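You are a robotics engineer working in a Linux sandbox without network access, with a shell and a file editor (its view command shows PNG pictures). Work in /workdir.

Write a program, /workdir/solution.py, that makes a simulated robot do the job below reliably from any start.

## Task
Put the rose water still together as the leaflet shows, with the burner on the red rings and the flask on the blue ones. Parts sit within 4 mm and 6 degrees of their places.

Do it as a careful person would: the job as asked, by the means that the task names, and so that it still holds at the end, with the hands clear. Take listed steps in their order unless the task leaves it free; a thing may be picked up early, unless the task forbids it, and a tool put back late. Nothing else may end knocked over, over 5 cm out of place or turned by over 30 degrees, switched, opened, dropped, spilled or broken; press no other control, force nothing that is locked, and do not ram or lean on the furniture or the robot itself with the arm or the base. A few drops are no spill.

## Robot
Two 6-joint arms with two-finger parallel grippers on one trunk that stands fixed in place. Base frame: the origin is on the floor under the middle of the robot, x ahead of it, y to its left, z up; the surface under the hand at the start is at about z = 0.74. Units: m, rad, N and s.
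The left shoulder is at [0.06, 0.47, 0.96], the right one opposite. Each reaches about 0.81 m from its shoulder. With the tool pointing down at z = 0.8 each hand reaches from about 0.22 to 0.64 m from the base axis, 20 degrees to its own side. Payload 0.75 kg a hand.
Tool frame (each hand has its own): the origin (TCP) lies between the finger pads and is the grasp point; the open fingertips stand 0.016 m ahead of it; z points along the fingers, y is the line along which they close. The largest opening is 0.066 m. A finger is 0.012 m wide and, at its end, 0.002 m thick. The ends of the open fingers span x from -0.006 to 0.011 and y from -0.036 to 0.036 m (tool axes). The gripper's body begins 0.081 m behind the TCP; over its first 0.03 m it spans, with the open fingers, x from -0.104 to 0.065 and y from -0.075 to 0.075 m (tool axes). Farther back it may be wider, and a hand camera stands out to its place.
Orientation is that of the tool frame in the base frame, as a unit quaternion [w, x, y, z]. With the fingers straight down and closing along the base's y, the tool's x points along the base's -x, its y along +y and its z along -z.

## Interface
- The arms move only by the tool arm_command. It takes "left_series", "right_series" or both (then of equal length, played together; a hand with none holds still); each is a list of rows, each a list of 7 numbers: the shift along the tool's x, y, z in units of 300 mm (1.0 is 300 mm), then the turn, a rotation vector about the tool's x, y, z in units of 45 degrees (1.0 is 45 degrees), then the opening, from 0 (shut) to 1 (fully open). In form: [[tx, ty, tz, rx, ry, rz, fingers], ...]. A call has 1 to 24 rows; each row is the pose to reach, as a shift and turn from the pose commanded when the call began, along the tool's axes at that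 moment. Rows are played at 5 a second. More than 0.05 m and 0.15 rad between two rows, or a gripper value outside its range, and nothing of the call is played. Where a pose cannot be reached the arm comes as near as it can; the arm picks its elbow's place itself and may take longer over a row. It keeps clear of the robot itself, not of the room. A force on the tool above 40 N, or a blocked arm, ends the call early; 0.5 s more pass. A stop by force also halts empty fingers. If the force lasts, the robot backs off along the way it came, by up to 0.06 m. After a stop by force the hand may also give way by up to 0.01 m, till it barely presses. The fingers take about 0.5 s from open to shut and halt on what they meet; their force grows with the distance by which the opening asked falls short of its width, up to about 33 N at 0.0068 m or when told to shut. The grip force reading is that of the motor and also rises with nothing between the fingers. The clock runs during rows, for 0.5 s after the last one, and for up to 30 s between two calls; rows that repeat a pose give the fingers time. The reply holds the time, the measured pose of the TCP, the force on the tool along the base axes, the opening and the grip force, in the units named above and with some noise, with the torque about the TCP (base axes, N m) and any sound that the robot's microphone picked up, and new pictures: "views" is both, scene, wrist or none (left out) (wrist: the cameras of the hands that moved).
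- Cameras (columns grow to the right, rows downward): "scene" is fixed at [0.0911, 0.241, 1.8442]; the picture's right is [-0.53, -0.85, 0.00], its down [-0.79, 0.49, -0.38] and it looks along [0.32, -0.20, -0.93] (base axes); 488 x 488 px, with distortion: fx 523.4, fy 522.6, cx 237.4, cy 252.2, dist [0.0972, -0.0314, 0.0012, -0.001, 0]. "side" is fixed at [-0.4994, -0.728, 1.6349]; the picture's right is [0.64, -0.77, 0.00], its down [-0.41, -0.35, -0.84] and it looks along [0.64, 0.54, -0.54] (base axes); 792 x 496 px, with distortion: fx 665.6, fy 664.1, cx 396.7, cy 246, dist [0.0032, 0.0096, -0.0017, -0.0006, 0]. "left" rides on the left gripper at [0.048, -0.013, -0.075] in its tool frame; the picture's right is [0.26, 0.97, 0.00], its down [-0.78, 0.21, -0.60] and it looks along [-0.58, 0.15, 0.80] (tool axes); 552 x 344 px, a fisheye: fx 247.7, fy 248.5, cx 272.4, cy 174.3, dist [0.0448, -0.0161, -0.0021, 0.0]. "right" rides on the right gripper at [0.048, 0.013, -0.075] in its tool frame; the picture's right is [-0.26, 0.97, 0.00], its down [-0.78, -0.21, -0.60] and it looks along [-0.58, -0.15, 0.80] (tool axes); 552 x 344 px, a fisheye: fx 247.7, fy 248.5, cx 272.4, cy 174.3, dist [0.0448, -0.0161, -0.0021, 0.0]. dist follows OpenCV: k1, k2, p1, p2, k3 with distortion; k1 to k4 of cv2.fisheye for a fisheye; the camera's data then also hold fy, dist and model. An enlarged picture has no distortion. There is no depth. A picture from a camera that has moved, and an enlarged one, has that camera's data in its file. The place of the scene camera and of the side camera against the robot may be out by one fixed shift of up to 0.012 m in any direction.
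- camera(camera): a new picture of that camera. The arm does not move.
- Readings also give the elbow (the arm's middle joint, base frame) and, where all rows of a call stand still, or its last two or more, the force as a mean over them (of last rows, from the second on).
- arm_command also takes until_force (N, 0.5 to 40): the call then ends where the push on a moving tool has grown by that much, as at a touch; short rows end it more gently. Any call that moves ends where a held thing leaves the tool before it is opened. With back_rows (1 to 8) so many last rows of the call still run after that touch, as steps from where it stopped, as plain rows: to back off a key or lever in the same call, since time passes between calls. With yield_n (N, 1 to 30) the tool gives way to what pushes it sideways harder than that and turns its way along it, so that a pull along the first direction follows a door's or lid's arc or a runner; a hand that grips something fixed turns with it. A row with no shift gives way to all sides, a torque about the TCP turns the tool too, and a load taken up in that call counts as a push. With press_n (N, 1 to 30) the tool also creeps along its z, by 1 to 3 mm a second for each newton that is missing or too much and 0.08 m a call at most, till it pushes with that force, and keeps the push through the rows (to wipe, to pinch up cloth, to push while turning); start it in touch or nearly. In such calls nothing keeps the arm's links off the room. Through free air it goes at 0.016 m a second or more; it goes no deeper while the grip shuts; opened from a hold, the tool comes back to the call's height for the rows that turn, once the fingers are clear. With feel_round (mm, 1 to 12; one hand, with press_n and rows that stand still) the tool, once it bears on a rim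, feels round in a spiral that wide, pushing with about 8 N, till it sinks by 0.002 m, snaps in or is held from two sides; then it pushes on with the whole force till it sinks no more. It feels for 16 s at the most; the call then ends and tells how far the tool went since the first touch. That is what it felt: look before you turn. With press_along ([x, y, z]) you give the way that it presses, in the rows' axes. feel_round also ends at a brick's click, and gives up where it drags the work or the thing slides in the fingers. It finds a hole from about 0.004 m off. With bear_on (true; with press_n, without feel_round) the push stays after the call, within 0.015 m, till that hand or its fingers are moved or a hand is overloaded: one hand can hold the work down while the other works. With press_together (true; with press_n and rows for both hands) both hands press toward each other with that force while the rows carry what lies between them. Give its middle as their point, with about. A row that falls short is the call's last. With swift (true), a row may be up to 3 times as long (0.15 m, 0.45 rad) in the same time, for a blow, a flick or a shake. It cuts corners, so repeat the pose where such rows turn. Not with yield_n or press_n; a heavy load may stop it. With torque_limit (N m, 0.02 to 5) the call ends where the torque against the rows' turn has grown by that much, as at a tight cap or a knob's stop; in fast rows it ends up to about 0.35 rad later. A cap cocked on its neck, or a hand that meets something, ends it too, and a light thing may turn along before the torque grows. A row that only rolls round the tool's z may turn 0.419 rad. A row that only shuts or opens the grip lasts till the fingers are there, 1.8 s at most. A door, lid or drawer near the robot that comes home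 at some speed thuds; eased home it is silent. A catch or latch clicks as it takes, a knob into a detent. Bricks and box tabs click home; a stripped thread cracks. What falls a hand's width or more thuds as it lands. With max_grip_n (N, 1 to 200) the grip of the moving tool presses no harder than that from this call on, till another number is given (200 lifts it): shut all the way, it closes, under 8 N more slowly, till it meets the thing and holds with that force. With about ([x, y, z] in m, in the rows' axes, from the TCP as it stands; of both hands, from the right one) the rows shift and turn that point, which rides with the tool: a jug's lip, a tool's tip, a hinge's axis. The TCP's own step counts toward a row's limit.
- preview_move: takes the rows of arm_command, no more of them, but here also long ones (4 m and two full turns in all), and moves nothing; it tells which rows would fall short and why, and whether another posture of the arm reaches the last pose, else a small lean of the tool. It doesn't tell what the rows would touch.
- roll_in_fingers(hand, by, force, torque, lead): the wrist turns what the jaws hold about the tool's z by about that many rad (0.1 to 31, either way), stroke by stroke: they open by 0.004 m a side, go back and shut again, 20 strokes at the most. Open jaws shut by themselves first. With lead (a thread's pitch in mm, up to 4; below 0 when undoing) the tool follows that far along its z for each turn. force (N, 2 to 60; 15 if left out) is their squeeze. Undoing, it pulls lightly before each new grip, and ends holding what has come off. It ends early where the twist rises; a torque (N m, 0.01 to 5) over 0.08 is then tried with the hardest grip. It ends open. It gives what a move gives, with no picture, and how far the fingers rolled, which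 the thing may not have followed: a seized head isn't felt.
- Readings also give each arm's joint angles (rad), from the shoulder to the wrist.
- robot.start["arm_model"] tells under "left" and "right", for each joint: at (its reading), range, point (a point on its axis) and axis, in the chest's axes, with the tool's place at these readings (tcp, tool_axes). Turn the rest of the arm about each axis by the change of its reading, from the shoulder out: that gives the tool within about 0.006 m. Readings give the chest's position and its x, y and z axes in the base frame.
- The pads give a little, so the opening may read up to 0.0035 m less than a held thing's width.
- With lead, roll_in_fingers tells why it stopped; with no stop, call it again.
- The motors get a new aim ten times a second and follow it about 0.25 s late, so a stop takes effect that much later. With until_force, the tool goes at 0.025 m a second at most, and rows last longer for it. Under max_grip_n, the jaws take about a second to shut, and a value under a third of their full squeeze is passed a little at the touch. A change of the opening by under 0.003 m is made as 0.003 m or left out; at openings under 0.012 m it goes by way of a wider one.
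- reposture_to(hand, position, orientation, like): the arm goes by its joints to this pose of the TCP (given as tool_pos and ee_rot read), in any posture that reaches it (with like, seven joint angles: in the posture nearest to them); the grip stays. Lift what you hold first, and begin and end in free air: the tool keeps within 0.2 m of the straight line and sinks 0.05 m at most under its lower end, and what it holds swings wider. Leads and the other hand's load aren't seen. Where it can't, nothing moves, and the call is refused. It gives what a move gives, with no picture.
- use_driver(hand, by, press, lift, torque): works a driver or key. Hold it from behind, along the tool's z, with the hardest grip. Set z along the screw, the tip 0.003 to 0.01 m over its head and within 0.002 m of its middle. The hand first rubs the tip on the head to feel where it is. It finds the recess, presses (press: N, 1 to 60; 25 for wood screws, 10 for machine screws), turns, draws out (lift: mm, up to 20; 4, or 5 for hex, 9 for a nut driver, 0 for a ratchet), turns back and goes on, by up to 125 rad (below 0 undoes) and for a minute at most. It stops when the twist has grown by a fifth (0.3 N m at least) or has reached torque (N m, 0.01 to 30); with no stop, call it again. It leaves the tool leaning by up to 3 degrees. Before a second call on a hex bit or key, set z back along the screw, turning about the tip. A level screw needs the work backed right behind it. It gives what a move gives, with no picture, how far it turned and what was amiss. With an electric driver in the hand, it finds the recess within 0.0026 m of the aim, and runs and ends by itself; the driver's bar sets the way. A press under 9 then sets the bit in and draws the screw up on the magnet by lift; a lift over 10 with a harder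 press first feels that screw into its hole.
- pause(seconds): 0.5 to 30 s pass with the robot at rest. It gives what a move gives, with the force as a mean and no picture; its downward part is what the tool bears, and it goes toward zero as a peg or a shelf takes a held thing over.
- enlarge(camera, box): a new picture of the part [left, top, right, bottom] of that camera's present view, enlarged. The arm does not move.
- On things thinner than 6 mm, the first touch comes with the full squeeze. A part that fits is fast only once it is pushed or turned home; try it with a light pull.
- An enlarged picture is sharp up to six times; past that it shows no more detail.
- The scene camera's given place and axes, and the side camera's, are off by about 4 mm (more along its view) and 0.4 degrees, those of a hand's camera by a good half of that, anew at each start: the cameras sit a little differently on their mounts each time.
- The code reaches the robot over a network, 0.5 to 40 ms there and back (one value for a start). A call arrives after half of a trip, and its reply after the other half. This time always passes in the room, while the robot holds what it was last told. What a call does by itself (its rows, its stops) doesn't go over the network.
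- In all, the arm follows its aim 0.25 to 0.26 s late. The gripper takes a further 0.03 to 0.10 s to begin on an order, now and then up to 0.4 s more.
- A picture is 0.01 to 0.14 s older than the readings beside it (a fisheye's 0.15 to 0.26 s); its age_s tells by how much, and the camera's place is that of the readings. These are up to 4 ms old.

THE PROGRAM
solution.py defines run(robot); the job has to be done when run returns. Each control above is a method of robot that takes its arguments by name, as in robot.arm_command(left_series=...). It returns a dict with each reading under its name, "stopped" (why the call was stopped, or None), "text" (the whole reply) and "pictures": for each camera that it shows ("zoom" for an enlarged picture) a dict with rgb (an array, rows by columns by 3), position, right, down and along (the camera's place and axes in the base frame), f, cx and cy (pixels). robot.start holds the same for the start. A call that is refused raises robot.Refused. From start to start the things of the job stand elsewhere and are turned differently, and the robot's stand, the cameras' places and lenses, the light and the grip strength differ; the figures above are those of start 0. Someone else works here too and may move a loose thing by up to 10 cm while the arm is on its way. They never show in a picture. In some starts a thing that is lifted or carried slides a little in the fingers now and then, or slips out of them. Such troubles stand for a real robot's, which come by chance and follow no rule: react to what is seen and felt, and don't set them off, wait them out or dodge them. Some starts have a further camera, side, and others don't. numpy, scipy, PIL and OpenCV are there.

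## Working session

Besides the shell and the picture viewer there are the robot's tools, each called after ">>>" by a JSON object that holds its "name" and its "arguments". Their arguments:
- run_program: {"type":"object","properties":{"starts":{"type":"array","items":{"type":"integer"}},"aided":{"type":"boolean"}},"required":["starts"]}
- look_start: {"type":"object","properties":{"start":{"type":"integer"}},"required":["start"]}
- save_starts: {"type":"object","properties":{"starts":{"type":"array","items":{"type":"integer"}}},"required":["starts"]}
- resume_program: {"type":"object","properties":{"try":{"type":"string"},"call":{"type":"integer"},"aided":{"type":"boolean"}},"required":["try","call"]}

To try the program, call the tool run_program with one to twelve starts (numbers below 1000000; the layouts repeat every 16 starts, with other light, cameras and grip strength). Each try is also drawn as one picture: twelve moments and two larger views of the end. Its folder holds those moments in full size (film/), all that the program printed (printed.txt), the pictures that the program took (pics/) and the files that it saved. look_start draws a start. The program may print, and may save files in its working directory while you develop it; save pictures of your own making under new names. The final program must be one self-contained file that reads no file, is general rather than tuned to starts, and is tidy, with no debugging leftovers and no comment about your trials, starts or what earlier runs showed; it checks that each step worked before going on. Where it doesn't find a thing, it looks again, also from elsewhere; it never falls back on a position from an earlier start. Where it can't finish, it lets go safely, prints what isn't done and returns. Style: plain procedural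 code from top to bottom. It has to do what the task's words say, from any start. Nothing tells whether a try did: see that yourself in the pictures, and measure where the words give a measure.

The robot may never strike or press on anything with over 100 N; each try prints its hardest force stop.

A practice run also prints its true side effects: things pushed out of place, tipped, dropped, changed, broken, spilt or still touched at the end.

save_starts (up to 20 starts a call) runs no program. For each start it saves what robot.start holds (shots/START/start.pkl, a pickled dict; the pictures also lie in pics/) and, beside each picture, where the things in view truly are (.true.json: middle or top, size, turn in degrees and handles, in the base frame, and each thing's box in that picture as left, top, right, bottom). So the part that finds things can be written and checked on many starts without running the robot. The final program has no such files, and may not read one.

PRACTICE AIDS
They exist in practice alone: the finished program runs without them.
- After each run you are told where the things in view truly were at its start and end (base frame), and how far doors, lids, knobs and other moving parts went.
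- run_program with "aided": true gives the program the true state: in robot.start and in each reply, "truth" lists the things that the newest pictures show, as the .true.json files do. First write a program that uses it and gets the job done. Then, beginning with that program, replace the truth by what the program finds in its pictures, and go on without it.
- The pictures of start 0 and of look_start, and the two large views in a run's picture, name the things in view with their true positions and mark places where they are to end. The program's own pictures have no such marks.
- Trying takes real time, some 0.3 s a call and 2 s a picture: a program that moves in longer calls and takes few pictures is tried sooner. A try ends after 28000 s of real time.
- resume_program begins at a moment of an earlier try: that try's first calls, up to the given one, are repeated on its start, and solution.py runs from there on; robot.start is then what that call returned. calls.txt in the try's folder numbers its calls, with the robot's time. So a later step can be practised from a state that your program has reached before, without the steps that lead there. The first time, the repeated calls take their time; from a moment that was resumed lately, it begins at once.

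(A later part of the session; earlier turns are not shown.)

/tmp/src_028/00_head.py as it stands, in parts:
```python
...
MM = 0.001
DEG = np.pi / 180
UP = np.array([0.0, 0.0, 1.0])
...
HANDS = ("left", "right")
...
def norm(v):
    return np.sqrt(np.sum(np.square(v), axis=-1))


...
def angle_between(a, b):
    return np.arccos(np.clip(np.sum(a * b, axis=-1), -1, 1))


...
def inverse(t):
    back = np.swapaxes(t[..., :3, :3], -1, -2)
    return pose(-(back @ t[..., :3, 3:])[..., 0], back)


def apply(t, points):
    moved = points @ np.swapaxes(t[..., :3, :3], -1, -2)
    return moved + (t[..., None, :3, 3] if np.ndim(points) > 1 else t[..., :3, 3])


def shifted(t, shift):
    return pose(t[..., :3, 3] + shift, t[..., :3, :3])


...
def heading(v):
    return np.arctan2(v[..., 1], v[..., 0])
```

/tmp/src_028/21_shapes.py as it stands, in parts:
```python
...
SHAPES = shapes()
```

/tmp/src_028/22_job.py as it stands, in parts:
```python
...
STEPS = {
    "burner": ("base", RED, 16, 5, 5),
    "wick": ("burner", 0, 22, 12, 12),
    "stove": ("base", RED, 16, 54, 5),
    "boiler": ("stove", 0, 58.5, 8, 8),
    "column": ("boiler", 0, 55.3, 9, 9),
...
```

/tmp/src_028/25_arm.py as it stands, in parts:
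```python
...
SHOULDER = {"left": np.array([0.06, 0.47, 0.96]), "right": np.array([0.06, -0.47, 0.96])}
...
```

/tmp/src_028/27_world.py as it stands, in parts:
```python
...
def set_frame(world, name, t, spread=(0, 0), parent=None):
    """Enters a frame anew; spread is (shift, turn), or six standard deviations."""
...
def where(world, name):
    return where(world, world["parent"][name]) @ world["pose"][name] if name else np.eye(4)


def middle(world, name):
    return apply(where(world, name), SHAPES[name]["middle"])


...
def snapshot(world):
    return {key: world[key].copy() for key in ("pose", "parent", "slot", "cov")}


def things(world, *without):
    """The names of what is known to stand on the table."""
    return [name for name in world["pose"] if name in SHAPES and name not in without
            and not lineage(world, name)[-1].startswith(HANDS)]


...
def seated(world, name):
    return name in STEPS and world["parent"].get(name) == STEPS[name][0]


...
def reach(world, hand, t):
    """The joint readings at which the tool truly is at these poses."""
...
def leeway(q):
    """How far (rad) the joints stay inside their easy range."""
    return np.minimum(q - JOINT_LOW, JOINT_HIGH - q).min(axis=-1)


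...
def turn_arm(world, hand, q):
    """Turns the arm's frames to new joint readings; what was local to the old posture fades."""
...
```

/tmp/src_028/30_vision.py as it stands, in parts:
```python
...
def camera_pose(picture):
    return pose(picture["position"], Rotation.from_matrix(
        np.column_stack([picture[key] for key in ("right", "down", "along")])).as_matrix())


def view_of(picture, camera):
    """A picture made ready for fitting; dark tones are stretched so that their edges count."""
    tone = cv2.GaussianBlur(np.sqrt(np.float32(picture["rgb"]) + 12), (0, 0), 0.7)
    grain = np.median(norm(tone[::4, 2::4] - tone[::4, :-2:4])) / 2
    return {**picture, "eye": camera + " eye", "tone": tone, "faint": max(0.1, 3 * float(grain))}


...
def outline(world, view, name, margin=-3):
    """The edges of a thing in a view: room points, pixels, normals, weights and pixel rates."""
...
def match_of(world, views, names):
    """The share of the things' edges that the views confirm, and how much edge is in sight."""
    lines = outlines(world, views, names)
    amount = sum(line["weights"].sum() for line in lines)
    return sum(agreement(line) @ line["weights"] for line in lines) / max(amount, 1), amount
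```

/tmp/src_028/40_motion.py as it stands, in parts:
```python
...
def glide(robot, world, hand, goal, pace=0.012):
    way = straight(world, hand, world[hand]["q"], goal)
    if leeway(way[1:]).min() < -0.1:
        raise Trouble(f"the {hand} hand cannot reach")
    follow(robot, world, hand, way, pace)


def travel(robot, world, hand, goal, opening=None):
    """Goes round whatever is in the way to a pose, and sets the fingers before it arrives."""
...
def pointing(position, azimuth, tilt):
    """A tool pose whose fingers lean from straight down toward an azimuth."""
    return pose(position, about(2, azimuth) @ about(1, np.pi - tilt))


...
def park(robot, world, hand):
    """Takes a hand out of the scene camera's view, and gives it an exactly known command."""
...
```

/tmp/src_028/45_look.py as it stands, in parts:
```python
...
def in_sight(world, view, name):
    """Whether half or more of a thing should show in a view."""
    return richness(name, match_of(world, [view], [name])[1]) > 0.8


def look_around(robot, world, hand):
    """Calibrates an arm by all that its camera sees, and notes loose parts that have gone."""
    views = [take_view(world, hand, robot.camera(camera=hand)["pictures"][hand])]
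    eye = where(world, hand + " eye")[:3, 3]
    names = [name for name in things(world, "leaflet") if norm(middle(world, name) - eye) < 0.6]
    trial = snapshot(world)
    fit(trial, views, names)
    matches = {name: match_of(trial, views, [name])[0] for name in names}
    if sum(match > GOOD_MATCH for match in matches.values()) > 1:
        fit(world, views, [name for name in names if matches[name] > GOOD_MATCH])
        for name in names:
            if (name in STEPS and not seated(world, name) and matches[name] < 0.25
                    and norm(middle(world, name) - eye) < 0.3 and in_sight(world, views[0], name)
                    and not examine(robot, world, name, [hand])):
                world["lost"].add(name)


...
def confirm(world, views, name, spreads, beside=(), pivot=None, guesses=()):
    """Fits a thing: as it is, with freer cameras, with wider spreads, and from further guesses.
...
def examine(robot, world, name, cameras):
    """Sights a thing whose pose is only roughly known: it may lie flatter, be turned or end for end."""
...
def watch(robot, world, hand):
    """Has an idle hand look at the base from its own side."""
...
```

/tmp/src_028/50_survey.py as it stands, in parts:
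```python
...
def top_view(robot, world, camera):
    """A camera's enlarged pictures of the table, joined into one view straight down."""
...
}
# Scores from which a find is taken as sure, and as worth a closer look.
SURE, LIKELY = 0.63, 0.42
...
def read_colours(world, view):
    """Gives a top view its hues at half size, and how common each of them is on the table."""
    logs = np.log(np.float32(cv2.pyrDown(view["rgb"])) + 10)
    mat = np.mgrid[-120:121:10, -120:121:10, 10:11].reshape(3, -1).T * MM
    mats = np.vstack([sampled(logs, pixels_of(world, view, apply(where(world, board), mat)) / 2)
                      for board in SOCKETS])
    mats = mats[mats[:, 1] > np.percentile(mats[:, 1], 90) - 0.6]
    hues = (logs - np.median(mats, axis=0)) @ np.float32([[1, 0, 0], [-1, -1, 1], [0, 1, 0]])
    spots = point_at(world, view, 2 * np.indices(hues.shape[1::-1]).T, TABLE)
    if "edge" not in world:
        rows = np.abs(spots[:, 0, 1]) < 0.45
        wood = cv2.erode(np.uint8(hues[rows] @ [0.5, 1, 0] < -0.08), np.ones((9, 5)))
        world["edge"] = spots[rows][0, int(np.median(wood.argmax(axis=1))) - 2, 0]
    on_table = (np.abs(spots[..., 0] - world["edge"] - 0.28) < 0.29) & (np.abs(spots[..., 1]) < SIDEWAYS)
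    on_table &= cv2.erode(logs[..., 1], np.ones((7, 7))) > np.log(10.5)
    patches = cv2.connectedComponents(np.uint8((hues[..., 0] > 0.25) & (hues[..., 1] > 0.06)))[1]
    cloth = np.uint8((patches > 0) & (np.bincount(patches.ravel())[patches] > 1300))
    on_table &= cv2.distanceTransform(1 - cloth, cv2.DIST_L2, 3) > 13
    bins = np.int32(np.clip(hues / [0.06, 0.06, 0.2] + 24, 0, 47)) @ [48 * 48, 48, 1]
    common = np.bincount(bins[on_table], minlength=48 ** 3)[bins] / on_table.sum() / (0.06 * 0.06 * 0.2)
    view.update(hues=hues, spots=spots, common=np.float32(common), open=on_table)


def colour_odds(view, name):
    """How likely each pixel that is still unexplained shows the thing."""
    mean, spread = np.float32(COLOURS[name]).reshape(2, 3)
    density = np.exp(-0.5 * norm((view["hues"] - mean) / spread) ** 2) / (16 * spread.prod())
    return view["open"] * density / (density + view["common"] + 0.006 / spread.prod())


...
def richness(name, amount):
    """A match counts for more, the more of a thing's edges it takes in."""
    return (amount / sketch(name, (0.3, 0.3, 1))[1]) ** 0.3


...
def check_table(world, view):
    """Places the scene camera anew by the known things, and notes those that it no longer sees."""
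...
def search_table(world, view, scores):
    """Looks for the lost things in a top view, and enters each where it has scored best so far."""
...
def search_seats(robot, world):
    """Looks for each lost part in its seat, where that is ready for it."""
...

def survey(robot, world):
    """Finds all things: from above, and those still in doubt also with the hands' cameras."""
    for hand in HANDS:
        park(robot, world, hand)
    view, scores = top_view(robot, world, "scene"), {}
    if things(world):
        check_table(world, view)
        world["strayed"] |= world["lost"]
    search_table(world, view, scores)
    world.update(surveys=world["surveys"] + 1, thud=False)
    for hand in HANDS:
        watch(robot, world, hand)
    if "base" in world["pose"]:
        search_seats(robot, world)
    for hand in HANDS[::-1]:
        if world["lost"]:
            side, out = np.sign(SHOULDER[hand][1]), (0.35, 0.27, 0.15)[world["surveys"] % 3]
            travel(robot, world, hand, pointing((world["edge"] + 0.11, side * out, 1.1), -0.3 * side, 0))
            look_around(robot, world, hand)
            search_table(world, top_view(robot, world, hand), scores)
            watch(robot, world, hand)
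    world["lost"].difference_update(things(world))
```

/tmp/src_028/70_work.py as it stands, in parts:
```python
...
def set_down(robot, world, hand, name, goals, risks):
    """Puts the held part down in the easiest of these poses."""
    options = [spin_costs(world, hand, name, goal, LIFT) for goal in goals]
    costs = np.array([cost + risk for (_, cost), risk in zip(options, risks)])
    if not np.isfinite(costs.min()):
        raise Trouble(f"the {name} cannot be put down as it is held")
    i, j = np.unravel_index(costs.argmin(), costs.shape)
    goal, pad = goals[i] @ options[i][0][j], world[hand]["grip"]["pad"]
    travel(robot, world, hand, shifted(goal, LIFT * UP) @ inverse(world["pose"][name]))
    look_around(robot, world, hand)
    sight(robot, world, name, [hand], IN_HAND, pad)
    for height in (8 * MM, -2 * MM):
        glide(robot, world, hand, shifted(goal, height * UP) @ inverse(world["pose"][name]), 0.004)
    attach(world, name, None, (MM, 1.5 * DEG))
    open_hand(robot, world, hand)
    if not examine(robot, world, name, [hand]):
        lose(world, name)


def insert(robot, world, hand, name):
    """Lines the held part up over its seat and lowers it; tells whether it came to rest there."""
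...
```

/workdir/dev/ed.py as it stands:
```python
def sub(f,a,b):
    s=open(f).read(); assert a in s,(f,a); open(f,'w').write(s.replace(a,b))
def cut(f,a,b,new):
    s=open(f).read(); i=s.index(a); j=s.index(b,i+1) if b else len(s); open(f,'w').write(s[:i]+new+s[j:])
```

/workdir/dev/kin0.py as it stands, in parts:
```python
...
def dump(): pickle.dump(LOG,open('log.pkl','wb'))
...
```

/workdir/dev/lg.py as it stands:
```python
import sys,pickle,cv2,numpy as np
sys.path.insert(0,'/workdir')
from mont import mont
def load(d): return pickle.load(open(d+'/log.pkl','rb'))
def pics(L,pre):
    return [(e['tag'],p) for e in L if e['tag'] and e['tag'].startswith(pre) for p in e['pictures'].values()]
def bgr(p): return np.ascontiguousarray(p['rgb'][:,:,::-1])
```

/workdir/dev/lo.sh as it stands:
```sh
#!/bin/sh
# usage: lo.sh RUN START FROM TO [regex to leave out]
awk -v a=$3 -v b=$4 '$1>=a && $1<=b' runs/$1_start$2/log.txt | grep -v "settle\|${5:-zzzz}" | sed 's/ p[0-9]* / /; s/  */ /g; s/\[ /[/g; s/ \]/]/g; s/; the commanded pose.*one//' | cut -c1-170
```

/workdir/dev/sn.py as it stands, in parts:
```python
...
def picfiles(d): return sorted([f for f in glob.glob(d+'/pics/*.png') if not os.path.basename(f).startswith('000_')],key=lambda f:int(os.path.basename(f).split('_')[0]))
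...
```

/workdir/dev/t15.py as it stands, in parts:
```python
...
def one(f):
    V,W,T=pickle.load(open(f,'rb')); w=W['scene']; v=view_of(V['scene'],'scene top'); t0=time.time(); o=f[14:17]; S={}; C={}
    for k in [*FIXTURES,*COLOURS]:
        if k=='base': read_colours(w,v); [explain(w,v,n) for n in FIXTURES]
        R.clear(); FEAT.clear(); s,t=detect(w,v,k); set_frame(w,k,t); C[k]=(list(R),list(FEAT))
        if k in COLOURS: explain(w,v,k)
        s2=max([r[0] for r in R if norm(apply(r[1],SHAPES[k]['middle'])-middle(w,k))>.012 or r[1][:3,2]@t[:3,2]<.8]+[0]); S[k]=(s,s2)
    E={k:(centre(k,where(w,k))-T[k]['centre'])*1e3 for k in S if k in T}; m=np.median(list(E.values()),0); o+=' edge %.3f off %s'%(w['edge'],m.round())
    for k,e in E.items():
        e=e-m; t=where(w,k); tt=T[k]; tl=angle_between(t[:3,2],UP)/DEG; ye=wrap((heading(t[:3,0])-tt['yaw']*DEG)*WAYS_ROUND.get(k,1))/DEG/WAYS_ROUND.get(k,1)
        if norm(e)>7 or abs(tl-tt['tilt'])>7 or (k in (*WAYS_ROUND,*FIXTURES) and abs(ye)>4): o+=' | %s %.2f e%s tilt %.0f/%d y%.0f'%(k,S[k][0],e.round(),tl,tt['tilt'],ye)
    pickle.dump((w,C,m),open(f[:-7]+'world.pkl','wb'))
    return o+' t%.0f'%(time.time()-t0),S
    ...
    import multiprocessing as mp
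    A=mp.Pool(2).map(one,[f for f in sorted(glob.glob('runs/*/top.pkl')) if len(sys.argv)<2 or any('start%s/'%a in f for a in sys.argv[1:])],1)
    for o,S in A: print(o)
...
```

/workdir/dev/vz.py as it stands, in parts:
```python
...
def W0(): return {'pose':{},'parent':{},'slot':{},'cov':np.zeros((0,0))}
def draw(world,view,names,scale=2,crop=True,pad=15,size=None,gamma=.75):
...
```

```bash
cd /workdir && cat dev/vz.py; ls runs/028_start130/pics | head -24; cat runs/028_start130/pics/001_*.json | head -c 700; echo; grep -n -B8 -A3 "passed its limit" runs/028_start131/log.txt | cut -c1-200 | head -30
```

```text
import sys,glob,pickle,time,os
os.environ.setdefault('OPENBLAS_NUM_THREADS','1')
sys.path.insert(0,'/workdir'); sys.path.insert(0,'/workdir/dev')
from lg import *
for f in sorted(glob.glob('/workdir/src/*.py')): exec(compile(open(f).read(),f,'exec'))
np.set_printoptions(precision=2,suppress=True,linewidth=200)
NM={'still base':'base','spirit burner':'burner','wick holder':'wick','stove ring':'stove','copper boiler':'boiler','brass column':'column','petal basket':'basket','onion dome':'dome','blue flask':'flask','small funnel':'funnel','tripod':'tripod','cooling bucket':'bucket','cooling coil':'coil','swan neck pipe':'pipe','thermometer':'thermometer','cooler board':'cooler board','boiler board':'boiler board'}
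def W0(): return {'pose':{},'parent':{},'slot':{},'cov':np.zeros((0,0))}
def draw(world,view,names,scale=2,crop=True,pad=15,size=None,gamma=.75):
    im=(255*(bgr(view)/255.)**gamma).astype(np.uint8)
    lines=outlines(world,[view],names)
    x0=y0=0
    if crop and lines:
        px=np.vstack([l['pixels'] for l in lines]); x0,y0=np.maximum(px.min(0)-pad,0).astype(int); x1,y1=(px.max(0)+pad).astype(int)
        im=im[y0:y1,x0:x1]
    if size: scale=size/max(im.shape[:2])
    im=cv2.resize(im,None,fx=scale,fy=scale,interpolation=cv2.INTER_CUBIC)
    for l in lines:
        for p,a in zip(l['pixels'],agreement(l)):
            q=((p-[x0,y0]+.5)*scale-.5)
            cv2.circle(im,tuple((q*16).round().astype(int)),14,(0,255,0) if a>.4 else (255,0,255),-1,cv2.LINE_AA,4)
    return im
def truth_of(L):
    T={}
    for e in L[::-1]:
        for t in e.get('truth') or []: T[NM.get(t['name'],t['name'])]=t
    return T
def put_truth(w,T,names=None):
    for k,t in T.items():
        if k in SHAPES and (names is None or k in names):
            R=about(2,t['yaw']*DEG); set_frame(w,k,pose(t['centre']-R@SHAPES[k]['middle'],R),(.0004,.0004,.0004,.003+t['tilt']*DEG,.003+t['tilt']*DEG,.006))
def rectify(view,eye,O,U,V,ur,vr,s,grid=5,gamma=.75):
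    us=ur[0]+(np.arange(int((ur[1]-ur[0])*s))+.0)/s; vs=vr[1]-(np.arange(int((vr[1]-vr[0])*s))+.0)/s
    uu,vv=np.meshgrid(us,vs)
    m=np.float32(project(view,apply(inverse(eye),O+uu.reshape(-1,1)*MM*U+vv.reshape(-1,1)*MM*V))).reshape(*uu.shape,2)
    im=cv2.remap(bgr(view),m,None,cv2.INTER_CUBIC); im=(255*(im/255.)**gamma).astype(np.uint8); ov=im.copy()
    for u in range(-300,300,grid):
        x=int(round((u-ur[0])*s)); y=int(round((vr[1]-u)*s)); c=(255,255,0) if u%(2*grid) else (0,255,0)
        cv2.line(ov,(x,0),(x,9999),c,1); cv2.line(ov,(0,y),(9999,y),c,1)
    im=cv2.addWeighted(im,.7,ov,.3,0)
    for u in range(-300,300,grid*2):
        cv2.putText(im,str(u),(int((u-ur[0])*s)-8,10),0,.38,(0,0,255)); cv2.putText(im,str(u),(0,int((vr[1]-u)*s)+3),0,.38,(0,0,255))
    return im
def side_rect(w,v,k,size=460,ur=None,vr=None):
    t=where(w,k); eye=where(w,v['eye']); U=unit(np.cross(t[:3,2],eye[:3,3]-t[:3,3]))
    B=SHAPES[k]['balls']/MM; hh=max(B[:,2].max()/2,B[:,0].max())+6; c=B[:,2].max()/2
    ur=ur or (-hh,hh); vr=vr or (c-hh,c+hh)
    im=rectify(v,eye,t[:3,3],U,t[:3,2],ur,vr,size/(ur[1]-ur[0]))
    P=outline(w,v,k)['points']; n=np.cross(U,t[:3,2]); d=P-eye[:3,3]; Q=eye[:3,3]+d*(((t[:3,3]-eye[:3,3])@n)/(d@n))[:,None]-t[:3,3]; sc=size/(ur[1]-ur[0])
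    for q in Q/MM: cv2.circle(im,(int((q@U-ur[0])*sc*16),int((vr[1]-q@t[:3,2])*sc*16)),14,(255,0,255),-1,cv2.LINE_AA,4)
    cv2.putText(im,'%s el%d'%(k,90-angle_between(t[:3,2],unit(eye[:3,3]-middle(w,k)))/DEG),(30,im.shape[0]-5),0,.45,(255,255,255))
    return im
000_left.json
000_left.png
000_right.json
000_right.png
000_scene.json
000_scene.png
000_side.json
000_side.png
006_zoom.json
006_zoom.png
007_zoom.json
007_zoom.png
008_zoom.json
008_zoom.png
009_zoom.json
009_zoom.png
010_zoom.json
010_zoom.png
011_zoom.json
011_zoom.png
012_zoom.json
012_zoom.png
013_zoom.json
013_zoom.png

285-280 p131   around right [ -2.8   5.2  -1.7   3.3 -11.4   4.8]
286-281 p132   see flask r0.75/103 d [ 0.5 -0.  -0.2] [-0.5 -0.6 -0. ] hands 0.0 0.2  err [ -1.5 -10.6   2.2] tilt 1/0
287-281 p132 GRASP flask right tilt 15 w 0.018000000000000002 q [ 0.9  0.5  1.7 -0.3  0.9  1.8]
288-282 p132    glide [ 0.5 -0.7 -0.8] F [-0.8, 0.8, 3.1]
289-282 p132   settle 1 [-11.3   9.7  24.1] -> [ 0.5 -0.7 -0.8]
290-283 p133   see flask r0.74/101 d [-0.1  0.   0.3] [ 0.  -0.3 -0. ] hands 0.0 0.1  err [ -1.2 -11.    1.2] tilt 1/0
291-284 p133    glide [ 0.1  0.4 -0.9] F [0.9, 1.4, 4.5]
292-284 p133   settle 1 [-3.3  2.6 18. ] -> [ 0.1  0.5 -0.9]
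293:286 p133 TEXT ['stopped in row 1 (right hand): the force on the tool passed its limit at 40 N (the readings are from after the stop); the commanded pose is now the measured one']
294:286 p133 TROUBLE in play stopped in row 1 (right hand): the force on the tool passed its limit at 40 N (the readings are from after the stop); the commanded pose is now the measured one
295-286 p133  free_hand left
296-287 p133  free_hand right
297-288 p133  open_hand rightcat: 'runs/028_start130/pics/001_*.json': No such file or directory
```

```bash
cd /workdir && dev/lo.sh 028 131 286 330 glide | head -40; cat runs/028_start130/pics/000_scene.json; echo; cat runs/028_start130/pics/006_zoom.json; echo; ls runs/028_start130/pics | sed -n 25,60p | tr '\n' ' '; head -30 runs/028_start130/calls.txt | cut -c1-150
```

```text
286 TEXT ['stopped in row 1 (right hand): the force on the tool passed its limit at 40 N (the readings are from after the stop)']
286 TROUBLE in play stopped in row 1 (right hand): the force on the tool passed its limit at 40 N (the readings are from after the stop)
286 free_hand left
287 free_hand right
288 open_hand right
291 SURVEY lost set()
291 park left
293 park right
309 see tripod s0.88/536 d [-0. 0.2 -0.] [-0.2 -0.2 -0.1] hands 0.0 0.0 err [-1.1 -12.3 2.4] tilt 0/0
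309 see bucket s0.76/272 d [-0.1 0.1 0.] [-0. -0.1 -0.] hands 0.0 0.0 err [-0.9 -10.1 1.9] tilt 0/0
309 see dome s0.74/120 d [0.1 -0.1 -0.1] [-0. 0.4 0.] hands 0.0 0.0 err [-0. -9.8 2.4] tilt 1/0
309 see pipe s0.82/205 d [0. -0.1 0.1] [0.1 -0.5 -0.] hands 0.0 0.0 err [0.2 -12.7 5.2] tilt 0/0
309 see coil s0.67/203 d [-0.1 0.2 0.1] [0. 0. -0.1] hands 0.0 0.0 err [-2.5 -13.1 0.5] tilt 90/90
309 see flask s0.74/113 d [0.2 0.1 0.] [0.1 0.4 0.] hands 0.0 0.0 err [-1.4 -10.3 0.9] tilt 0/0
309 see funnel s0.72/119 d [-0.3 -0.2 0.] [-0.6 0.2 0.2] hands 0.0 0.0 err [2.7 -11. 3.8] tilt 18/18
309 see thermometer s0.72/69 d [0.2 -0.2 0.2] [-0.5 -0.3 -0.2] hands 0.0 0.0 err [5.6 -17.1 2.6] tilt 91/90
311 around left [-0. -0.7 0.5 -1.6 -0.6 0.6]
313 around right [0.1 -0.3 -0.2 1.2 0.2 -0.6]
313 SURVEYED lost set() seated ['burner', 'wick', 'stove', 'boiler', 'column', 'basket', 'dome'] cpu 89
313 PLAN flask right w18 lean 15 at [360. -165. 777.] tilt 1
313 approach right flask
316 around right [-0.1 0.6 -0.7 -2.1 2.3 -2.8]
317 see flask r0.77/103 d [-0.1 -0.1 0.6] [0.1 0.5 0.] hands 0.0 0.0 err [-2. -10. 2.3] tilt 1/0
317 GRASP flask right tilt 15 w 0.018000000000000002 q [0.7 0.5 1.8 0.4 0.8 -1.7]
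319 see flask r0.70/101 d [0. -0. 0.3] [0.1 0.1 0.] hands 0.0 0.1 err [-2.2 -9.4 1.6] tilt 1/0
322 width 17.6 of 18 32.6
322 lift right flask
324 see flask r0.57/89 d [0.1 -1.1 -0.3] [0.2 -0.2 -0.1] hands 0.0 0.7 err [-2.3 -9.8 1.4] tilt 1/0
324 insert right flask
327 see flask r0.71/89 l0.49/5 d [0.1 0.2 -0.3] [-0.4 0.1 0.1] hands 0.2 1.1 off [-0.7 0.8 17.] 0.5 err [-1.4 -11.3 1.1] tilt 1/1
329 see base l0.56/114 r0.67/263 d [0.3 -0.3 0.] [0. 0. 0.2] hands 0.8 0.8 err [1.2 -10.6 -0.3] tilt 0/0
{"position": [0.3235, -0.0572, 2.2483], "right": [0.7323, -0.681, 0.0], "down": [-0.679, -0.7301, -0.0765], "along": [0.0521, 0.056, -0.9971], "f": 633.1, "cx": 237.4, "cy": 252.2, "fy": 632.2, "dist": [0.0972, -0.0314, 0.0012, -0.001, 0], "model": "radial", "age_s": 0.045}
{"position": [0.3235, -0.0572, 2.2483], "right": [0.7323, -0.681, 0.0], "down": [-0.679, -0.7301, -0.0765], "along": [0.0521, 0.056, -0.9971], "f": 2060.0, "cx": 761.0, "cy": 809.9, "age_s": 0.035}
014_zoom.json 014_zoom.png 015_zoom.json 015_zoom.png 016_zoom.json 016_zoom.png 017_zoom.json 017_zoom.png 018_zoom.json 018_zoom.png 019_zoom.json 019_zoom.png 020_zoom.json 020_zoom.png 023_left.json 023_left.png 025_right.json 025_right.png 029_left.json 029_left.png 030_zoom.json 030_zoom.png 032_zoom.json 032_zoom.png 038_zoom.json 038_zoom.png 041_zoom.json 041_zoom.png 042_zoom.json 042_zoom.png 043_zoom.json 043_zoom.png 044_zoom.json 044_zoom.png 046_zoom.json 046_zoom.png 1 1.7 s pause
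2 3.2 s pause
3 5.0 s reposture_to
4 6.6 s reposture_to
5 6.6 s enlarge
6 6.7 s enlarge
7 6.7 s enlarge
8 6.8 s enlarge
9 6.8 s enlarge
10 6.8 s enlarge
11 6.9 s enlarge
12 6.9 s enlarge
13 6.9 s enlarge
14 7.0 s enlarge
15 7.0 s enlarge
16 7.0 s enlarge
17 7.1 s enlarge
18 7.1 s enlarge
19 7.2 s enlarge
20 41.3 s arm_command
21 41.3 s camera
22 46.2 s arm_command
23 46.2 s camera
24 50.9 s arm_command
25 52.2 s arm_command
26 52.3 s camera
27 53.0 s enlarge
28 55.5 s arm_command
29 55.5 s enlarge
30 57.4 s arm_command
```

```bash
cd /workdir && cat > dev/tv.py <<'E'
from sn import *
def pic(f):
    j=json.load(open(f[:-4]+'.json')); return {**{k:np.array(v) if isinstance(v,list) else v for k,v in j.items()},'rgb':cv2.imread(f)[:,:,::-1].copy()}
class Fake:
    def __init__(s,d): s.f=iter(picfiles(d))
    def enlarge(s,**k): return {'pictures':{'zoom':pic(next(s.f))}}
def dataset(d):
    f=d+'/top2.pkl'
    if not os.path.exists(f):
        w=W0(); w['lenses']={'scene':pic(d+'/pics/000_scene.png')}; set_frame(w,'scene eye',camera_pose(w['lenses']['scene']))
        v=top_view(Fake(d),w,'scene')
        with open(d+'/snap.pkl','rb') as h:
            while True:
                s=pickle.load(h)
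                if s['kind']=='survey': break
        pickle.dump(({'scene':{k:v[k] for k in('rgb','f','cx','cy')}},{'scene':w},s['truth']),open(f,'wb'))
    return pickle.load(open(f,'rb'))
if __name__=='__main__':
    for d in sorted(glob.glob('runs/%s_*'%sys.argv[1])): dataset(d)
E
python dev/tv.py 028; sed -i "s#runs/\*/top.pkl#runs/*/top*.pkl#; s#f\[:-7\]+'world.pkl'#os.path.dirname(f)+'/world.pkl'#" dev/t15.py; python dev/t15.py 130 131; cat dev/t18.py
```

```text
130 edge 0.230 off [-4.  2.  1.] | pipe 0.74 e[-317.   39.  -11.] tilt 7/0 y-180 | thermometer 1.02 e[2. 0. 1.] tilt 12/0 y63 t28
131 edge 0.276 off [  1. -10.   0.] | pipe 0.84 e[ 3. -6. -5.] tilt 1/0 y-0 | thermometer 0.80 e[ 5. -8. -0.] tilt 91/90 y-175 t31
boiler board 0.59/0.64 (2nd 0.00, gap 0.59); cooler board 0.45/0.49 (2nd 0.20, gap 0.34); leaflet 0.37/0.45 (2nd 0.00, gap 0.37); base 0.65/0.66 (2nd 0.00, gap 0.65); stove 1.01/1.03 (2nd 0.91, gap 0.13); tripod 0.95/0.98 (2nd 0.56, gap 0.40); boiler 0.70/0.78 (2nd 0.43, gap 0.27); bucket 0.71/0.74 (2nd 0.45, gap 0.26); dome 1.00/1.04 (2nd 0.78, gap 0.30); pipe 0.74/0.79 (2nd 0.74, gap 0.00); coil 0.74/0.76 (2nd 0.67, gap 0.07); column 0.82/0.86 (2nd 0.55, gap 0.37); burner 0.87/0.92 (2nd 0.74, gap 0.23); basket 0.81/0.83 (2nd 0.49, gap 0.35); flask 0.88/0.91 (2nd 0.80, gap 0.14); funnel 0.78/0.80 (2nd 0.74, gap 0.04); thermometer 0.80/0.91 (2nd 0.58, gap 0.31); wick 0.86/0.89 (2nd 0.38, gap 0.54); from vz import *
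ims=[]
for a in sys.argv[2:]:
    st,ks=a.split(':'); f=glob.glob('runs/*start%s/top.pkl'%st)[0]
    V,W,T=pickle.load(open(f,'rb')); w,C,m=pickle.load(open(f[:-7]+'world.pkl','rb')); v=view_of(V['scene'],'scene top'); read_colours(w,v)
    full=draw(w,v,things(w),scale=2,crop=False)
    for k in ks.split(','):
        if k=='all': ims.append(cv2.resize(full,None,fx=.3,fy=.3,interpolation=cv2.INTER_AREA)); continue
        x,y=pixels_of(w,v,np.array(T[k]['centre'])+m*MM).astype(int); r=int(SHAPES[k]['radius']/GRAIN*1.2+15)
        od=cv2.resize(np.uint8(255*colour_odds(v,k)),None,fx=2,fy=2)
        im=np.hstack([cv2.resize(full[max(0,2*(y-r)):2*(y+r),max(0,2*(x-r)):2*(x+r)],(220,220),interpolation=cv2.INTER_AREA),cv2.resize(np.dstack([od[max(0,y-r):y+r,max(0,x-r):x+r]]*3),(110,220))])
        cv2.putText(im,st+k,(3,14),0,.45,(0,255,255)); ims.append(im)
mont(ims,int(sys.argv[1]),out='v/a.png')
```

```bash
cd /workdir && cat > dev/t44.py <<'E'
from tv import *
d='runs/028_start130'; V,W,T=dataset(d); w,C,m=pickle.load(open(d+'/world.pkl','rb')); v=view_of(V['scene'],'scene top'); read_colours(w,v)
for s,t in C['pipe'][0]: print('%.2f'%s,apply(t,SHAPES['pipe']['middle']),angle_between(t[:3,2],UP)/DEG,heading(t[:3,0])/DEG)
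full=draw(w,v,things(w),scale=1,crop=False)[800:1400,0:700]
od=cv2.resize(np.uint8(255*colour_odds(v,'pipe')),None,fx=2,fy=2)[800:1400,0:700]
cv2.imwrite('v/a.png',np.hstack([full,np.dstack([od]*3)]))
for f in sorted(glob.glob('runs/*/world.pkl')):
    w,C,m=pickle.load(open(f,'rb')); t=inverse(where(w,'cooler board'))@where(w,'pipe'); print(f[5:17],t[:3,3]*1e3,heading(t[:3,0])/DEG,'edge-board',w['edge']-where(w,'cooler board')[0,3])
E
python dev/t44.py
```

```text
0.74 [ 0.55 -0.22  0.79] 0.4577659968973436 -89.99283918385332
0.49 [ 0.55 -0.22  0.8 ] 6.102792751891665 89.03414328900598
0.74 [ 0.23 -0.18  0.79] 6.821276081586142 90.3306801429254
0.65 [ 0.23 -0.17  0.79] 10.420874967753994 -90.2300143411001
0.62 [ 0.23 -0.41  0.78] 8.952130907086751 90.4912935678867
0.58 [ 0.23 -0.43  0.78] 9.030838912169722 -88.52153977231416
0.74 [ 0.55 -0.22  0.79] 0.4354483877858129 -89.97564664803923
0.66 [ 0.23 -0.17  0.79] 8.159665011508313 -90.14274912187565
020_start99/ [-42.87 113.26  11.4 ] 0.6042534732254864 edge-board -0.2031255059883657
021_start100 [-41.55 110.89  11.66] 0.359037319592078 edge-board -0.20935453366950013
021_start101 [-39.7  110.76   8.68] -0.18640337949171082 edge-board -0.18400370551436201
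021_start103 [-41.42 111.29   9.46] 0.010069464030614782 edge-board -0.20330044201152997
021_start105 [-37.66 108.44   9.22] 0.2806659484820786 edge-board -0.18447158586293172
021_start106 [-43.84 111.59  10.96] 1.287724428798415 edge-board -0.20679708761873883
021_start108 [-41.55 113.88   9.2 ] -0.45430856051105656 edge-board -0.20889330435446074
021_start109 [-39.57 112.29  11.68] -0.15676211874732998 edge-board -0.19456950123709332
021_start14/ [-39.89 111.3    7.63] 0.1445718770614818 edge-board -0.20056483907066833
021_start96/ [-34.16 111.24   5.45] -0.0935474639991514 edge-board -0.20462845695277465
021_start97/ [-44.34 111.14  10.71] 0.6568641559725715 edge-board -0.20647125366747485
021_start98/ [-38.26 106.67   7.99] 1.3473860391854298 edge-board -0.20484450178257868
028_start130 [ -76.64 -209.68    3.49] -179.8232925803134 edge-board -0.20566582525661614
028_start131 [-40.06 115.21   9.27] -0.17454996126971203 edge-board -0.21230046584323958
```

View /workdir/v/a.png

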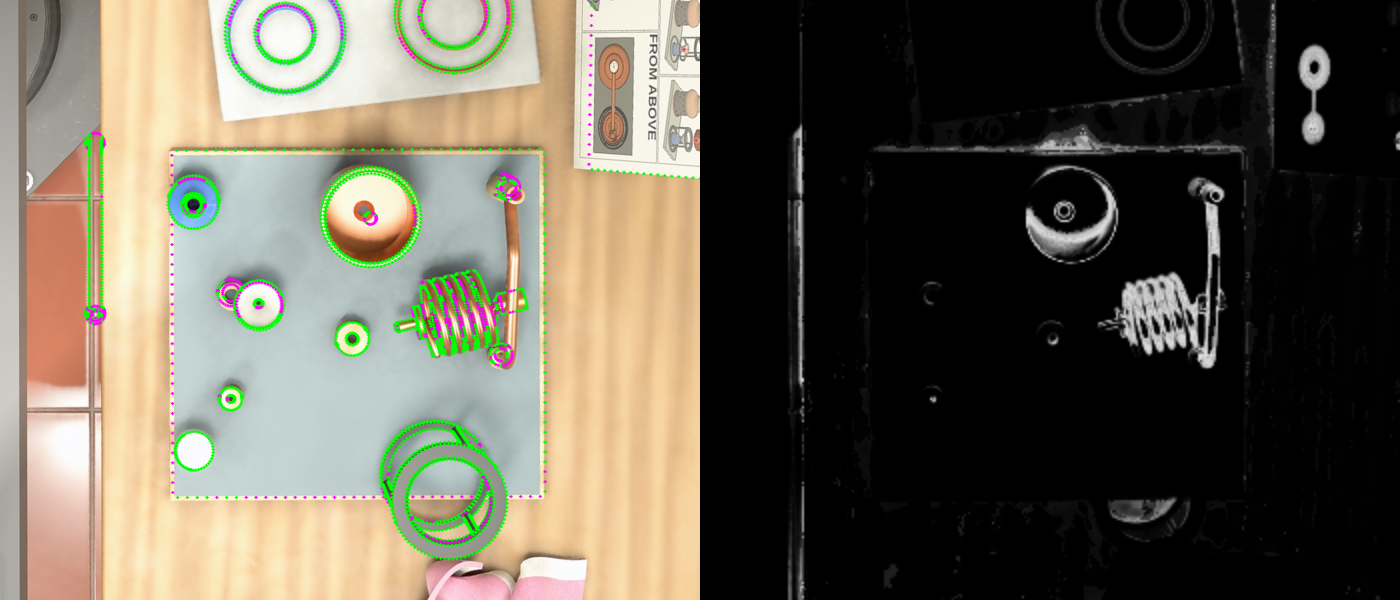

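```bash
cd /workdir; cat > dev/t45.py <<'E'
from tv import *
for d in sorted(glob.glob('runs/028*')):
    with open(d+'/snap.pkl','rb') as h:
        while True:
            s=pickle.load(h)
            if s['kind']=='survey': break
    w=s['world']; L={h:{**pic(d+'/pics/000_%s.png'%h),'eye':h+' eye'} for h in HANDS}
    print(d[-3:],' '.join('%s %s'%(k[:4],''.join(h[0] if richness(k,outline(w,L[h],k)['weights'].sum())>.8 else '-' for h in HANDS)) for k in STEPS))
E
python dev/t45.py; python - <<'E'
import cv2,numpy as np
a=[cv2.imread('/workdir/runs/028_start130/pics/%s.png'%n) for n in('023_left','025_right')]
cv2.imwrite('/workdir/v/a.png',np.hstack(a))
E
```

```text
117 burn -- wick lr stov -r boil -r colu lr bask lr dome lr flas -r funn -r trip -r buck lr coil -- pipe lr ther --
122 burn l- wick l- stov -- boil lr colu l- bask lr dome lr flas -r funn -r trip lr buck lr coil -r pipe lr ther --
129 burn lr wick -r stov -r boil lr colu -r bask lr dome lr flas -r funn lr trip lr buck lr coil lr pipe lr ther --
130 burn l- wick -r stov -- boil -r colu lr bask lr dome lr flas -r funn lr trip lr buck lr coil lr pipe -r ther --
131 burn l- wick -- stov -- boil lr colu lr bask l- dome lr flas -r funn -r trip -r buck -- coil -- pipe lr ther lr
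132 burn lr wick -- stov -- boil lr colu l- bask lr dome lr flas -r funn lr trip lr buck lr coil l- pipe lr ther l-
133 burn -- wick lr stov -r boil -r colu lr bask lr dome lr flas -r funn -r trip -r buck lr coil -- pipe lr ther --
137 burn -- wick -- stov -r boil lr colu l- bask lr dome lr flas -r funn lr trip l- buck lr coil l- pipe lr ther -r
138 burn lr wick lr stov -- boil lr colu lr bask lr dome lr flas -r funn -r trip lr buck lr coil -r pipe l- ther --
141 burn l- wick lr stov -- boil lr colu l- bask lr dome lr flas -r funn -r trip -r buck lr coil lr pipe l- ther -r
```

View /workdir/v/a.png

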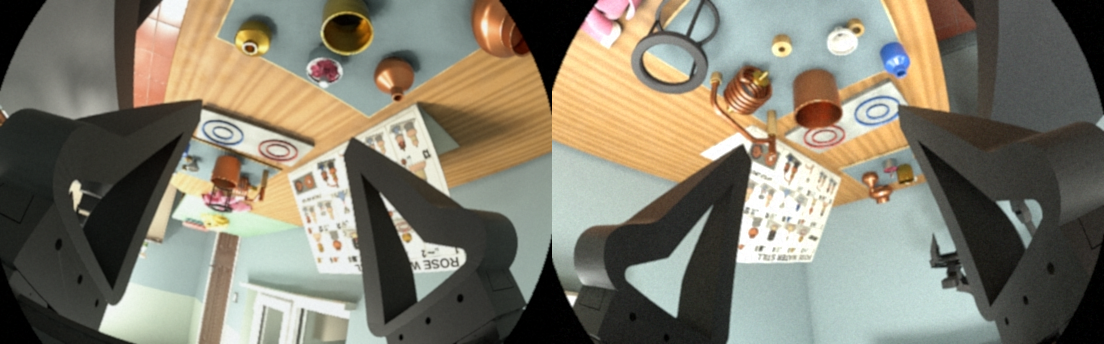

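```bash
cd /workdir && cat > dev/t46.py <<'E'
from tv import *
S=[]
for d in sorted(glob.glob('runs/028*')):
    with open(d+'/snap.pkl','rb') as h:
        while True:
            s=pickle.load(h)
            if s['kind']=='survey': break
    S.append((d,s['world'],{h:{**pic(d+'/pics/000_%s.png'%h),'eye':h+' eye'} for h in HANDS}))
for dx,out,z,az,tl in [(.11,.27,1.1,.3,0),(.11,.35,1.1,.3,0),(.11,.15,1.1,.3,0),(.06,.27,1.05,.3,0),(.06,.27,1.05,0,0),(.05,.3,1.05,0.1,0),(.05,.3,1.03,0.2,0),(.07,.27,1.03,0.2,-8),(.04,.27,1.0,0.2,-5)]:
    o=[];lw=[]
    for d,w0,L in S:
        for h in HANDS:
            w={**w0,**snapshot(w0),h:dict(w0[h])}; side=np.sign(SHOULDER[h][1]); q=reach(w,h,pointing((w['edge']+dx,side*out,z),-az*side,tl*DEG)); lw.append(leeway(q)); turn_arm(w,h,q)
            o+=[d[-3:]+k[:4] for k in STEPS if middle(w,k)[1]*side>0 and richness(k,outline(w,L[h],k)['weights'].sum())<.85]
    print(dx,out,z,az,tl,'leeway %.2f'%min(lw),o)
E
python dev/t46.py
```

```text
0.11 0.27 1.1 0.3 0 leeway 0.28 ['117burn', '117boil', '117ther', '122stov', '122boil', '129boil', '129flas', '130boil', '130pipe', '132boil', '132flas', '132coil', '133burn', '133boil', '133ther', '137burn', '137boil', '138boil', '138trip', '141burn', '141stov']
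0.11 0.35 1.1 0.3 0 leeway 0.34 ['117burn', '117boil', '117ther', '122stov', '122buck', '129flas', '129buck', '130boil', '130buck', '130pipe', '132flas', '132buck', '132coil', '133burn', '133boil', '133ther', '137burn', '137buck', '137pipe', '138stov', '138buck', '141stov', '141buck']
0.11 0.15 1.1 0.3 0 leeway -0.24 ['117burn', '117wick', '117pipe', '117ther', '122trip', '129dome', '129flas', '130dome', '130pipe', '131pipe', '131ther', '132wick', '132flas', '133burn', '133wick', '133pipe', '133ther', '137boil', '138boil', '138trip', '141burn', '141wick', '141stov', '141flas', '141pipe']
0.06 0.27 1.05 0.3 0 leeway 0.53 ['117boil', '122boil', '129boil', '129flas', '130boil', '130trip', '131boil', '132wick', '132boil', '132flas', '132buck', '133boil', '137boil', '138boil', '138trip', '141boil']
0.06 0.27 1.05 0 0 leeway 0.53 ['122buck', '129flas', '129buck', '130boil', '130buck', '130pipe', '131boil', '132wick', '132flas', '132buck', '137buck', '138buck', '141boil', '141buck']
0.05 0.3 1.05 0.1 0 leeway 0.48 ['122buck', '129flas', '129buck', '130boil', '130buck', '130pipe', '131boil', '132flas', '132buck', '137buck', '138buck', '141boil', '141buck']
0.05 0.3 1.03 0.2 0 leeway 0.49 ['117boil', '122buck', '129flas', '129buck', '130boil', '130buck', '131boil', '132wick', '132flas', '132buck', '133boil', '137buck', '138buck', '141boil', '141buck']
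0.07 0.27 1.03 0.2 -8 leeway 0.42 ['117boil', '129boil', '129buck', '130boil', '131boil', '132wick', '132buck', '133boil', '133flas', '133trip', '137wick', '137buck', '141boil']
0.04 0.27 1.0 0.2 -5 leeway 0.59 ['117stov', '117boil', '117flas', '117trip', '122wick', '122boil', '122flas', '129boil', '129funn', '129ther', '130wick', '130boil', '131boil', '131flas', '131buck', '132wick', '132buck', '133stov', '133boil', '133flas', '133trip', '137wick', '137trip', '137buck', '138wick', '138flas', '141boil']
```

```bash
cd /workdir/src && python - <<'E'
import sys; sys.path.insert(0,'../dev'); from ed import *
sub('45_look.py','''    return richness(name, match_of(world, [view], [name])[1]) > 0.8''','''    return richness(name, outline(world, view, name)["weights"].sum()) > 0.8''')
sub('50_survey.py','''    bins = np.int32(np.clip(hues / [0.06, 0.06, 0.2] + 24, 0, 47)) @ [48 * 48, 48, 1]
    common = np.bincount(bins[on_table], minlength=48 ** 3)[bins] / on_table.sum() / (0.06 * 0.06 * 0.2)
''','''    zones = on_table * (1 + (spots[..., 0] < world["edge"] + 4 * MM))
    bins = np.int32(np.clip(hues / HUE_BIN + 24, 0, 47)) @ [48 * 48, 48, 1] * 3 + zones
    common = np.bincount(bins.ravel())[bins] / np.bincount(zones.ravel())[zones] / np.prod(HUE_BIN)
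''')
sub('50_survey.py','''"""Gives a top view its hues at half size, and how common each of them is on the table."""''','''"""Gives a top view its hues at half size, and how common each is on the table or by its edge."""''')
sub('50_survey.py','''# Scores from which''','''HUE_BIN = (0.06, 0.06, 0.2)
# Scores from which''')
cut('50_survey.py','def survey(robot, world):','    world["lost"].difference_update','''def overlook(robot, world, hand):
    """Has a hand look down on its side of the table, from another place in each survey."""
    side, out = np.sign(SHOULDER[hand][1]), (0.35, 0.27, 0.19)[world["surveys"] % 3]
    travel(robot, world, hand, pointing((world["edge"] + 0.065, side * out, 1.08), -0.3 * side, 0))
    look_around(robot, world, hand)


def cross_check(robot, world):
    """Looks at the loose parts with the hands' cameras; gives those that these do not confirm."""
    doubtful = [name for name in things(world) if name in STEPS and not seated(world, name)]
    for hand in HANDS:
        lens = {**world["lenses"][hand], "eye": hand + " eye"}
        own_side = any(middle(world, name)[1] * SHOULDER[hand][1] > 0 for name in doubtful)
        for station in [overlook] * own_side + [watch]:
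            station(robot, world, hand)
            doubtful = [name for name in doubtful
                        if not (range_of(world, hand, name) < 0.55 and in_sight(world, lens, name)
                                and examine(robot, world, name, [hand]))]
    return doubtful


def survey(robot, world):
    """Finds all things: from above, and those still in doubt also with the hands' cameras."""
    for hand in HANDS:
        park(robot, world, hand)
    view, scores = top_view(robot, world, "scene"), {}
    if things(world):
        check_table(world, view)
        world["strayed"] |= world["lost"]
    search_table(world, view, scores)
    world.update(surveys=world["surveys"] + 1, thud=False)
    for name in cross_check(robot, world):
        world["lost"].add(name)
        scores[name] = min(SURE, scores.get(name, SURE))
    if "base" in world["pose"]:
        search_seats(robot, world)
    for hand in HANDS[::-1]:
        if world["lost"]:
            overlook(robot, world, hand)
            search_table(world, top_view(robot, world, hand), scores)
            watch(robot, world, hand)
''')
sub('45_look.py','''def look_around(robot''','''def range_of(world, hand, name):
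    return norm(middle(world, name) - where(world, hand + " eye")[:3, 3])


def look_around(robot''')
sub('45_look.py','''    eye = where(world, hand + " eye")[:3, 3]
    names = [name for name in things(world, "leaflet") if norm(middle(world, name) - eye) < 0.6]''','''    names = [name for name in things(world, "leaflet") if range_of(world, hand, name) < 0.6]''')
sub('45_look.py','''and norm(middle(world, name) - eye) < 0.3 and''','''and range_of(world, hand, name) < 0.3 and''')
sub('70_work.py','''    for height in (8 * MM, -2 * MM):
        glide(robot, world, hand, shifted(goal, height * UP) @ inverse(world["pose"][name]), 0.004)
''','''    with contextlib.suppress(Trouble):  # A stop on the way down means that the part has landed.
        for height in (8 * MM, -2 * MM):
            glide(robot, world, hand, shifted(goal, height * UP) @ inverse(world["pose"][name]), 0.004)
''')
E
cat ../dev/ed.py; tail -25 50_survey.py; cd ..; timeout 560 python dev/t15.py
```

```text
def sub(f,a,b):
    s=open(f).read(); assert a in s,(f,a); open(f,'w').write(s.replace(a,b))
def cut(f,a,b,new):
    s=open(f).read(); i=s.index(a); j=s.index(b,i+1) if b else len(s); open(f,'w').write(s[:i]+new+s[j:])


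def survey(robot, world):
    """Finds all things: from above, and those still in doubt also with the hands' cameras."""
    for hand in HANDS:
        park(robot, world, hand)
    view, scores = top_view(robot, world, "scene"), {}
    if things(world):
        check_table(world, view)
        world["strayed"] |= world["lost"]
    search_table(world, view, scores)
    world.update(surveys=world["surveys"] + 1, thud=False)
    for name in cross_check(robot, world):
        world["lost"].add(name)
        scores[name] = min(SURE, scores.get(name, SURE))
    if "base" in world["pose"]:
        search_seats(robot, world)
    for hand in HANDS[::-1]:
        if world["lost"]:
            overlook(robot, world, hand)
            search_table(world, top_view(robot, world, hand), scores)
            watch(robot, world, hand)
    world["lost"].difference_update(things(world))


99/ edge 0.280 off [-2. 12.  0.] t30
100 edge 0.236 off [ 2. 14.  0.] | thermometer 1.08 e[1. 0. 1.] tilt 12/0 y-163 t29
101 edge 0.246 off [11.  7.  0.] | tripod 0.90 e[-1.  0.  0.] tilt 1/0 y7 | thermometer 0.87 e[-1.  0.  1.] tilt 11/0 y167 t29
103 edge 0.225 off [-10. -13.   0.] | boiler 0.67 e[-2. -7.  6.] tilt 4/0 y128 | thermometer 1.09 e[-0.  2.  1.] tilt 8/0 y109 t29
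105 edge 0.233 off [-1. 10.  0.] t33
106 edge 0.326 off [-5. -2.  0.] | funnel 0.73 e[0. 1. 0.] tilt 14/0 y82 | thermometer 0.74 e[ 1.  4. 11.] tilt 14/21 y-167 t30
108 edge 0.287 off [ 8. -9.  0.] | tripod 0.98 e[-2.  1. -0.] tilt 0/0 y8 | thermometer 0.81 e[ 1. -1.  1.] tilt 21/0 y-14 t29
109 edge 0.329 off [-4. -2.  0.] | bucket 0.65 e[ 0. -3.  4.] tilt 8/0 y70 | thermometer 0.89 e[-3. -1.  1.] tilt 10/0 y-168 t28
14/ edge 0.242 off [10. -8.  0.] | pipe 0.82 e[-1. -3. -7.] tilt 2/0 y-0 | thermometer 0.90 e[-3. -2.  1.] tilt 14/0 y-92 t29
96/ edge 0.230 off [-4.  9.  0.] | pipe 0.92 e[-0. -3. -9.] tilt 4/0 y-0 | thermometer 0.80 e[-3. -2. -8.] tilt 19/0 y22 t27
97/ edge 0.231 off [-3. -3.  0.] | thermometer 0.94 e[2. 1. 1.] tilt 10/0 y23 t30
98/ edge 0.247 off [13. -8.  0.] t30
117 edge 0.235 off [-1. -6.  0.] | funnel 0.67 e[-1.  4.  1.] tilt 15/7 y8 | wick 0.73 e[-0. -5.  6.] tilt 89/70 y-173 t28
122 edge 0.339 off [ 9. -4.  0.] | funnel 0.67 e[ 1. -0.  1.] tilt 20/0 y72 | thermometer 0.78 e[1. 1. 9.] tilt 16/21 y0 t27
129 edge 0.235 off [2. 6. 0.] | thermometer 0.50 e[2. 0. 1.] tilt 21/0 y105 t29
130 edge 0.230 off [-4.  2.  1.] | thermometer 1.02 e[1. 0. 1.] tilt 12/0 y63 t28
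131 edge 0.276 off [  1. -10.   0.] | pipe 0.84 e[ 3. -6. -5.] tilt 1/0 y-0 | thermometer 0.80 e[ 5. -8. -0.] tilt 91/90 y-175 t32
132 edge 0.238 off [ 3. -3.  0.] | coil 0.75 e[ 0.  7. -0.] tilt 1/0 y-67 | wick 0.85 e[ 0. -8.  9.] tilt 1/0 y-35 t32
133 edge 0.233 off [ -1. -12.   0.] | thermometer 0.70 e[-2.  1.  2.] tilt 21/0 y-67 | wick 0.77 e[-3. -5.  7.] tilt 83/70 y173 t29
137 edge 0.254 off [24.  9.  0.] | flask 0.87 e[-1. -1. -1.] tilt 83/90 y30 | thermometer 0.84 e[ 3. -1.  1.] tilt 20/0 y57 t33
138 edge 0.332 off [1. 3. 0.] | thermometer 0.53 e[366. 172.   1.] tilt 90/21 y-56 t27
141 edge 0.328 off [-6.  3.  0.] t28
boiler board 0.44/0.58 (2nd 0.35, gap 0.12); cooler board 0.42/0.50 (2nd 0.25, gap 0.31); leaflet 0.35/0.47 (2nd 0.28, gap 0.10); base 0.49/0.62 (2nd 0.00, gap 0.49); stove 0.69/0.97 (2nd 0.94, gap 0.13); tripod 0.81/0.99 (2nd 0.70, gap 0.26); boiler 0.66/0.80 (2nd 0.53, gap 0.15); bucket 0.65/0.78 (2nd 0.52, gap 0.23); dome 0.91/0.99 (2nd 0.79, gap 0.16); pipe 0.62/0.82 (2nd 0.89, gap 0.02); coil 0.65/0.75 (2nd 0.69, gap 0.07); column 0.75/0.87 (2nd 0.64, gap 0.27); burner 0.73/0.88 (2nd 0.78, gap 0.15); basket 0.76/0.83 (2nd 0.56, gap 0.23); flask 0.75/0.87 (2nd 0.83, gap 0.14); funnel 0.67/0.79 (2nd 0.74, gap 0.03); thermometer 0.50/0.87 (2nd 0.61, gap 0.03); wick 0.73/0.89 (2nd 0.71, gap 0.16); 
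```

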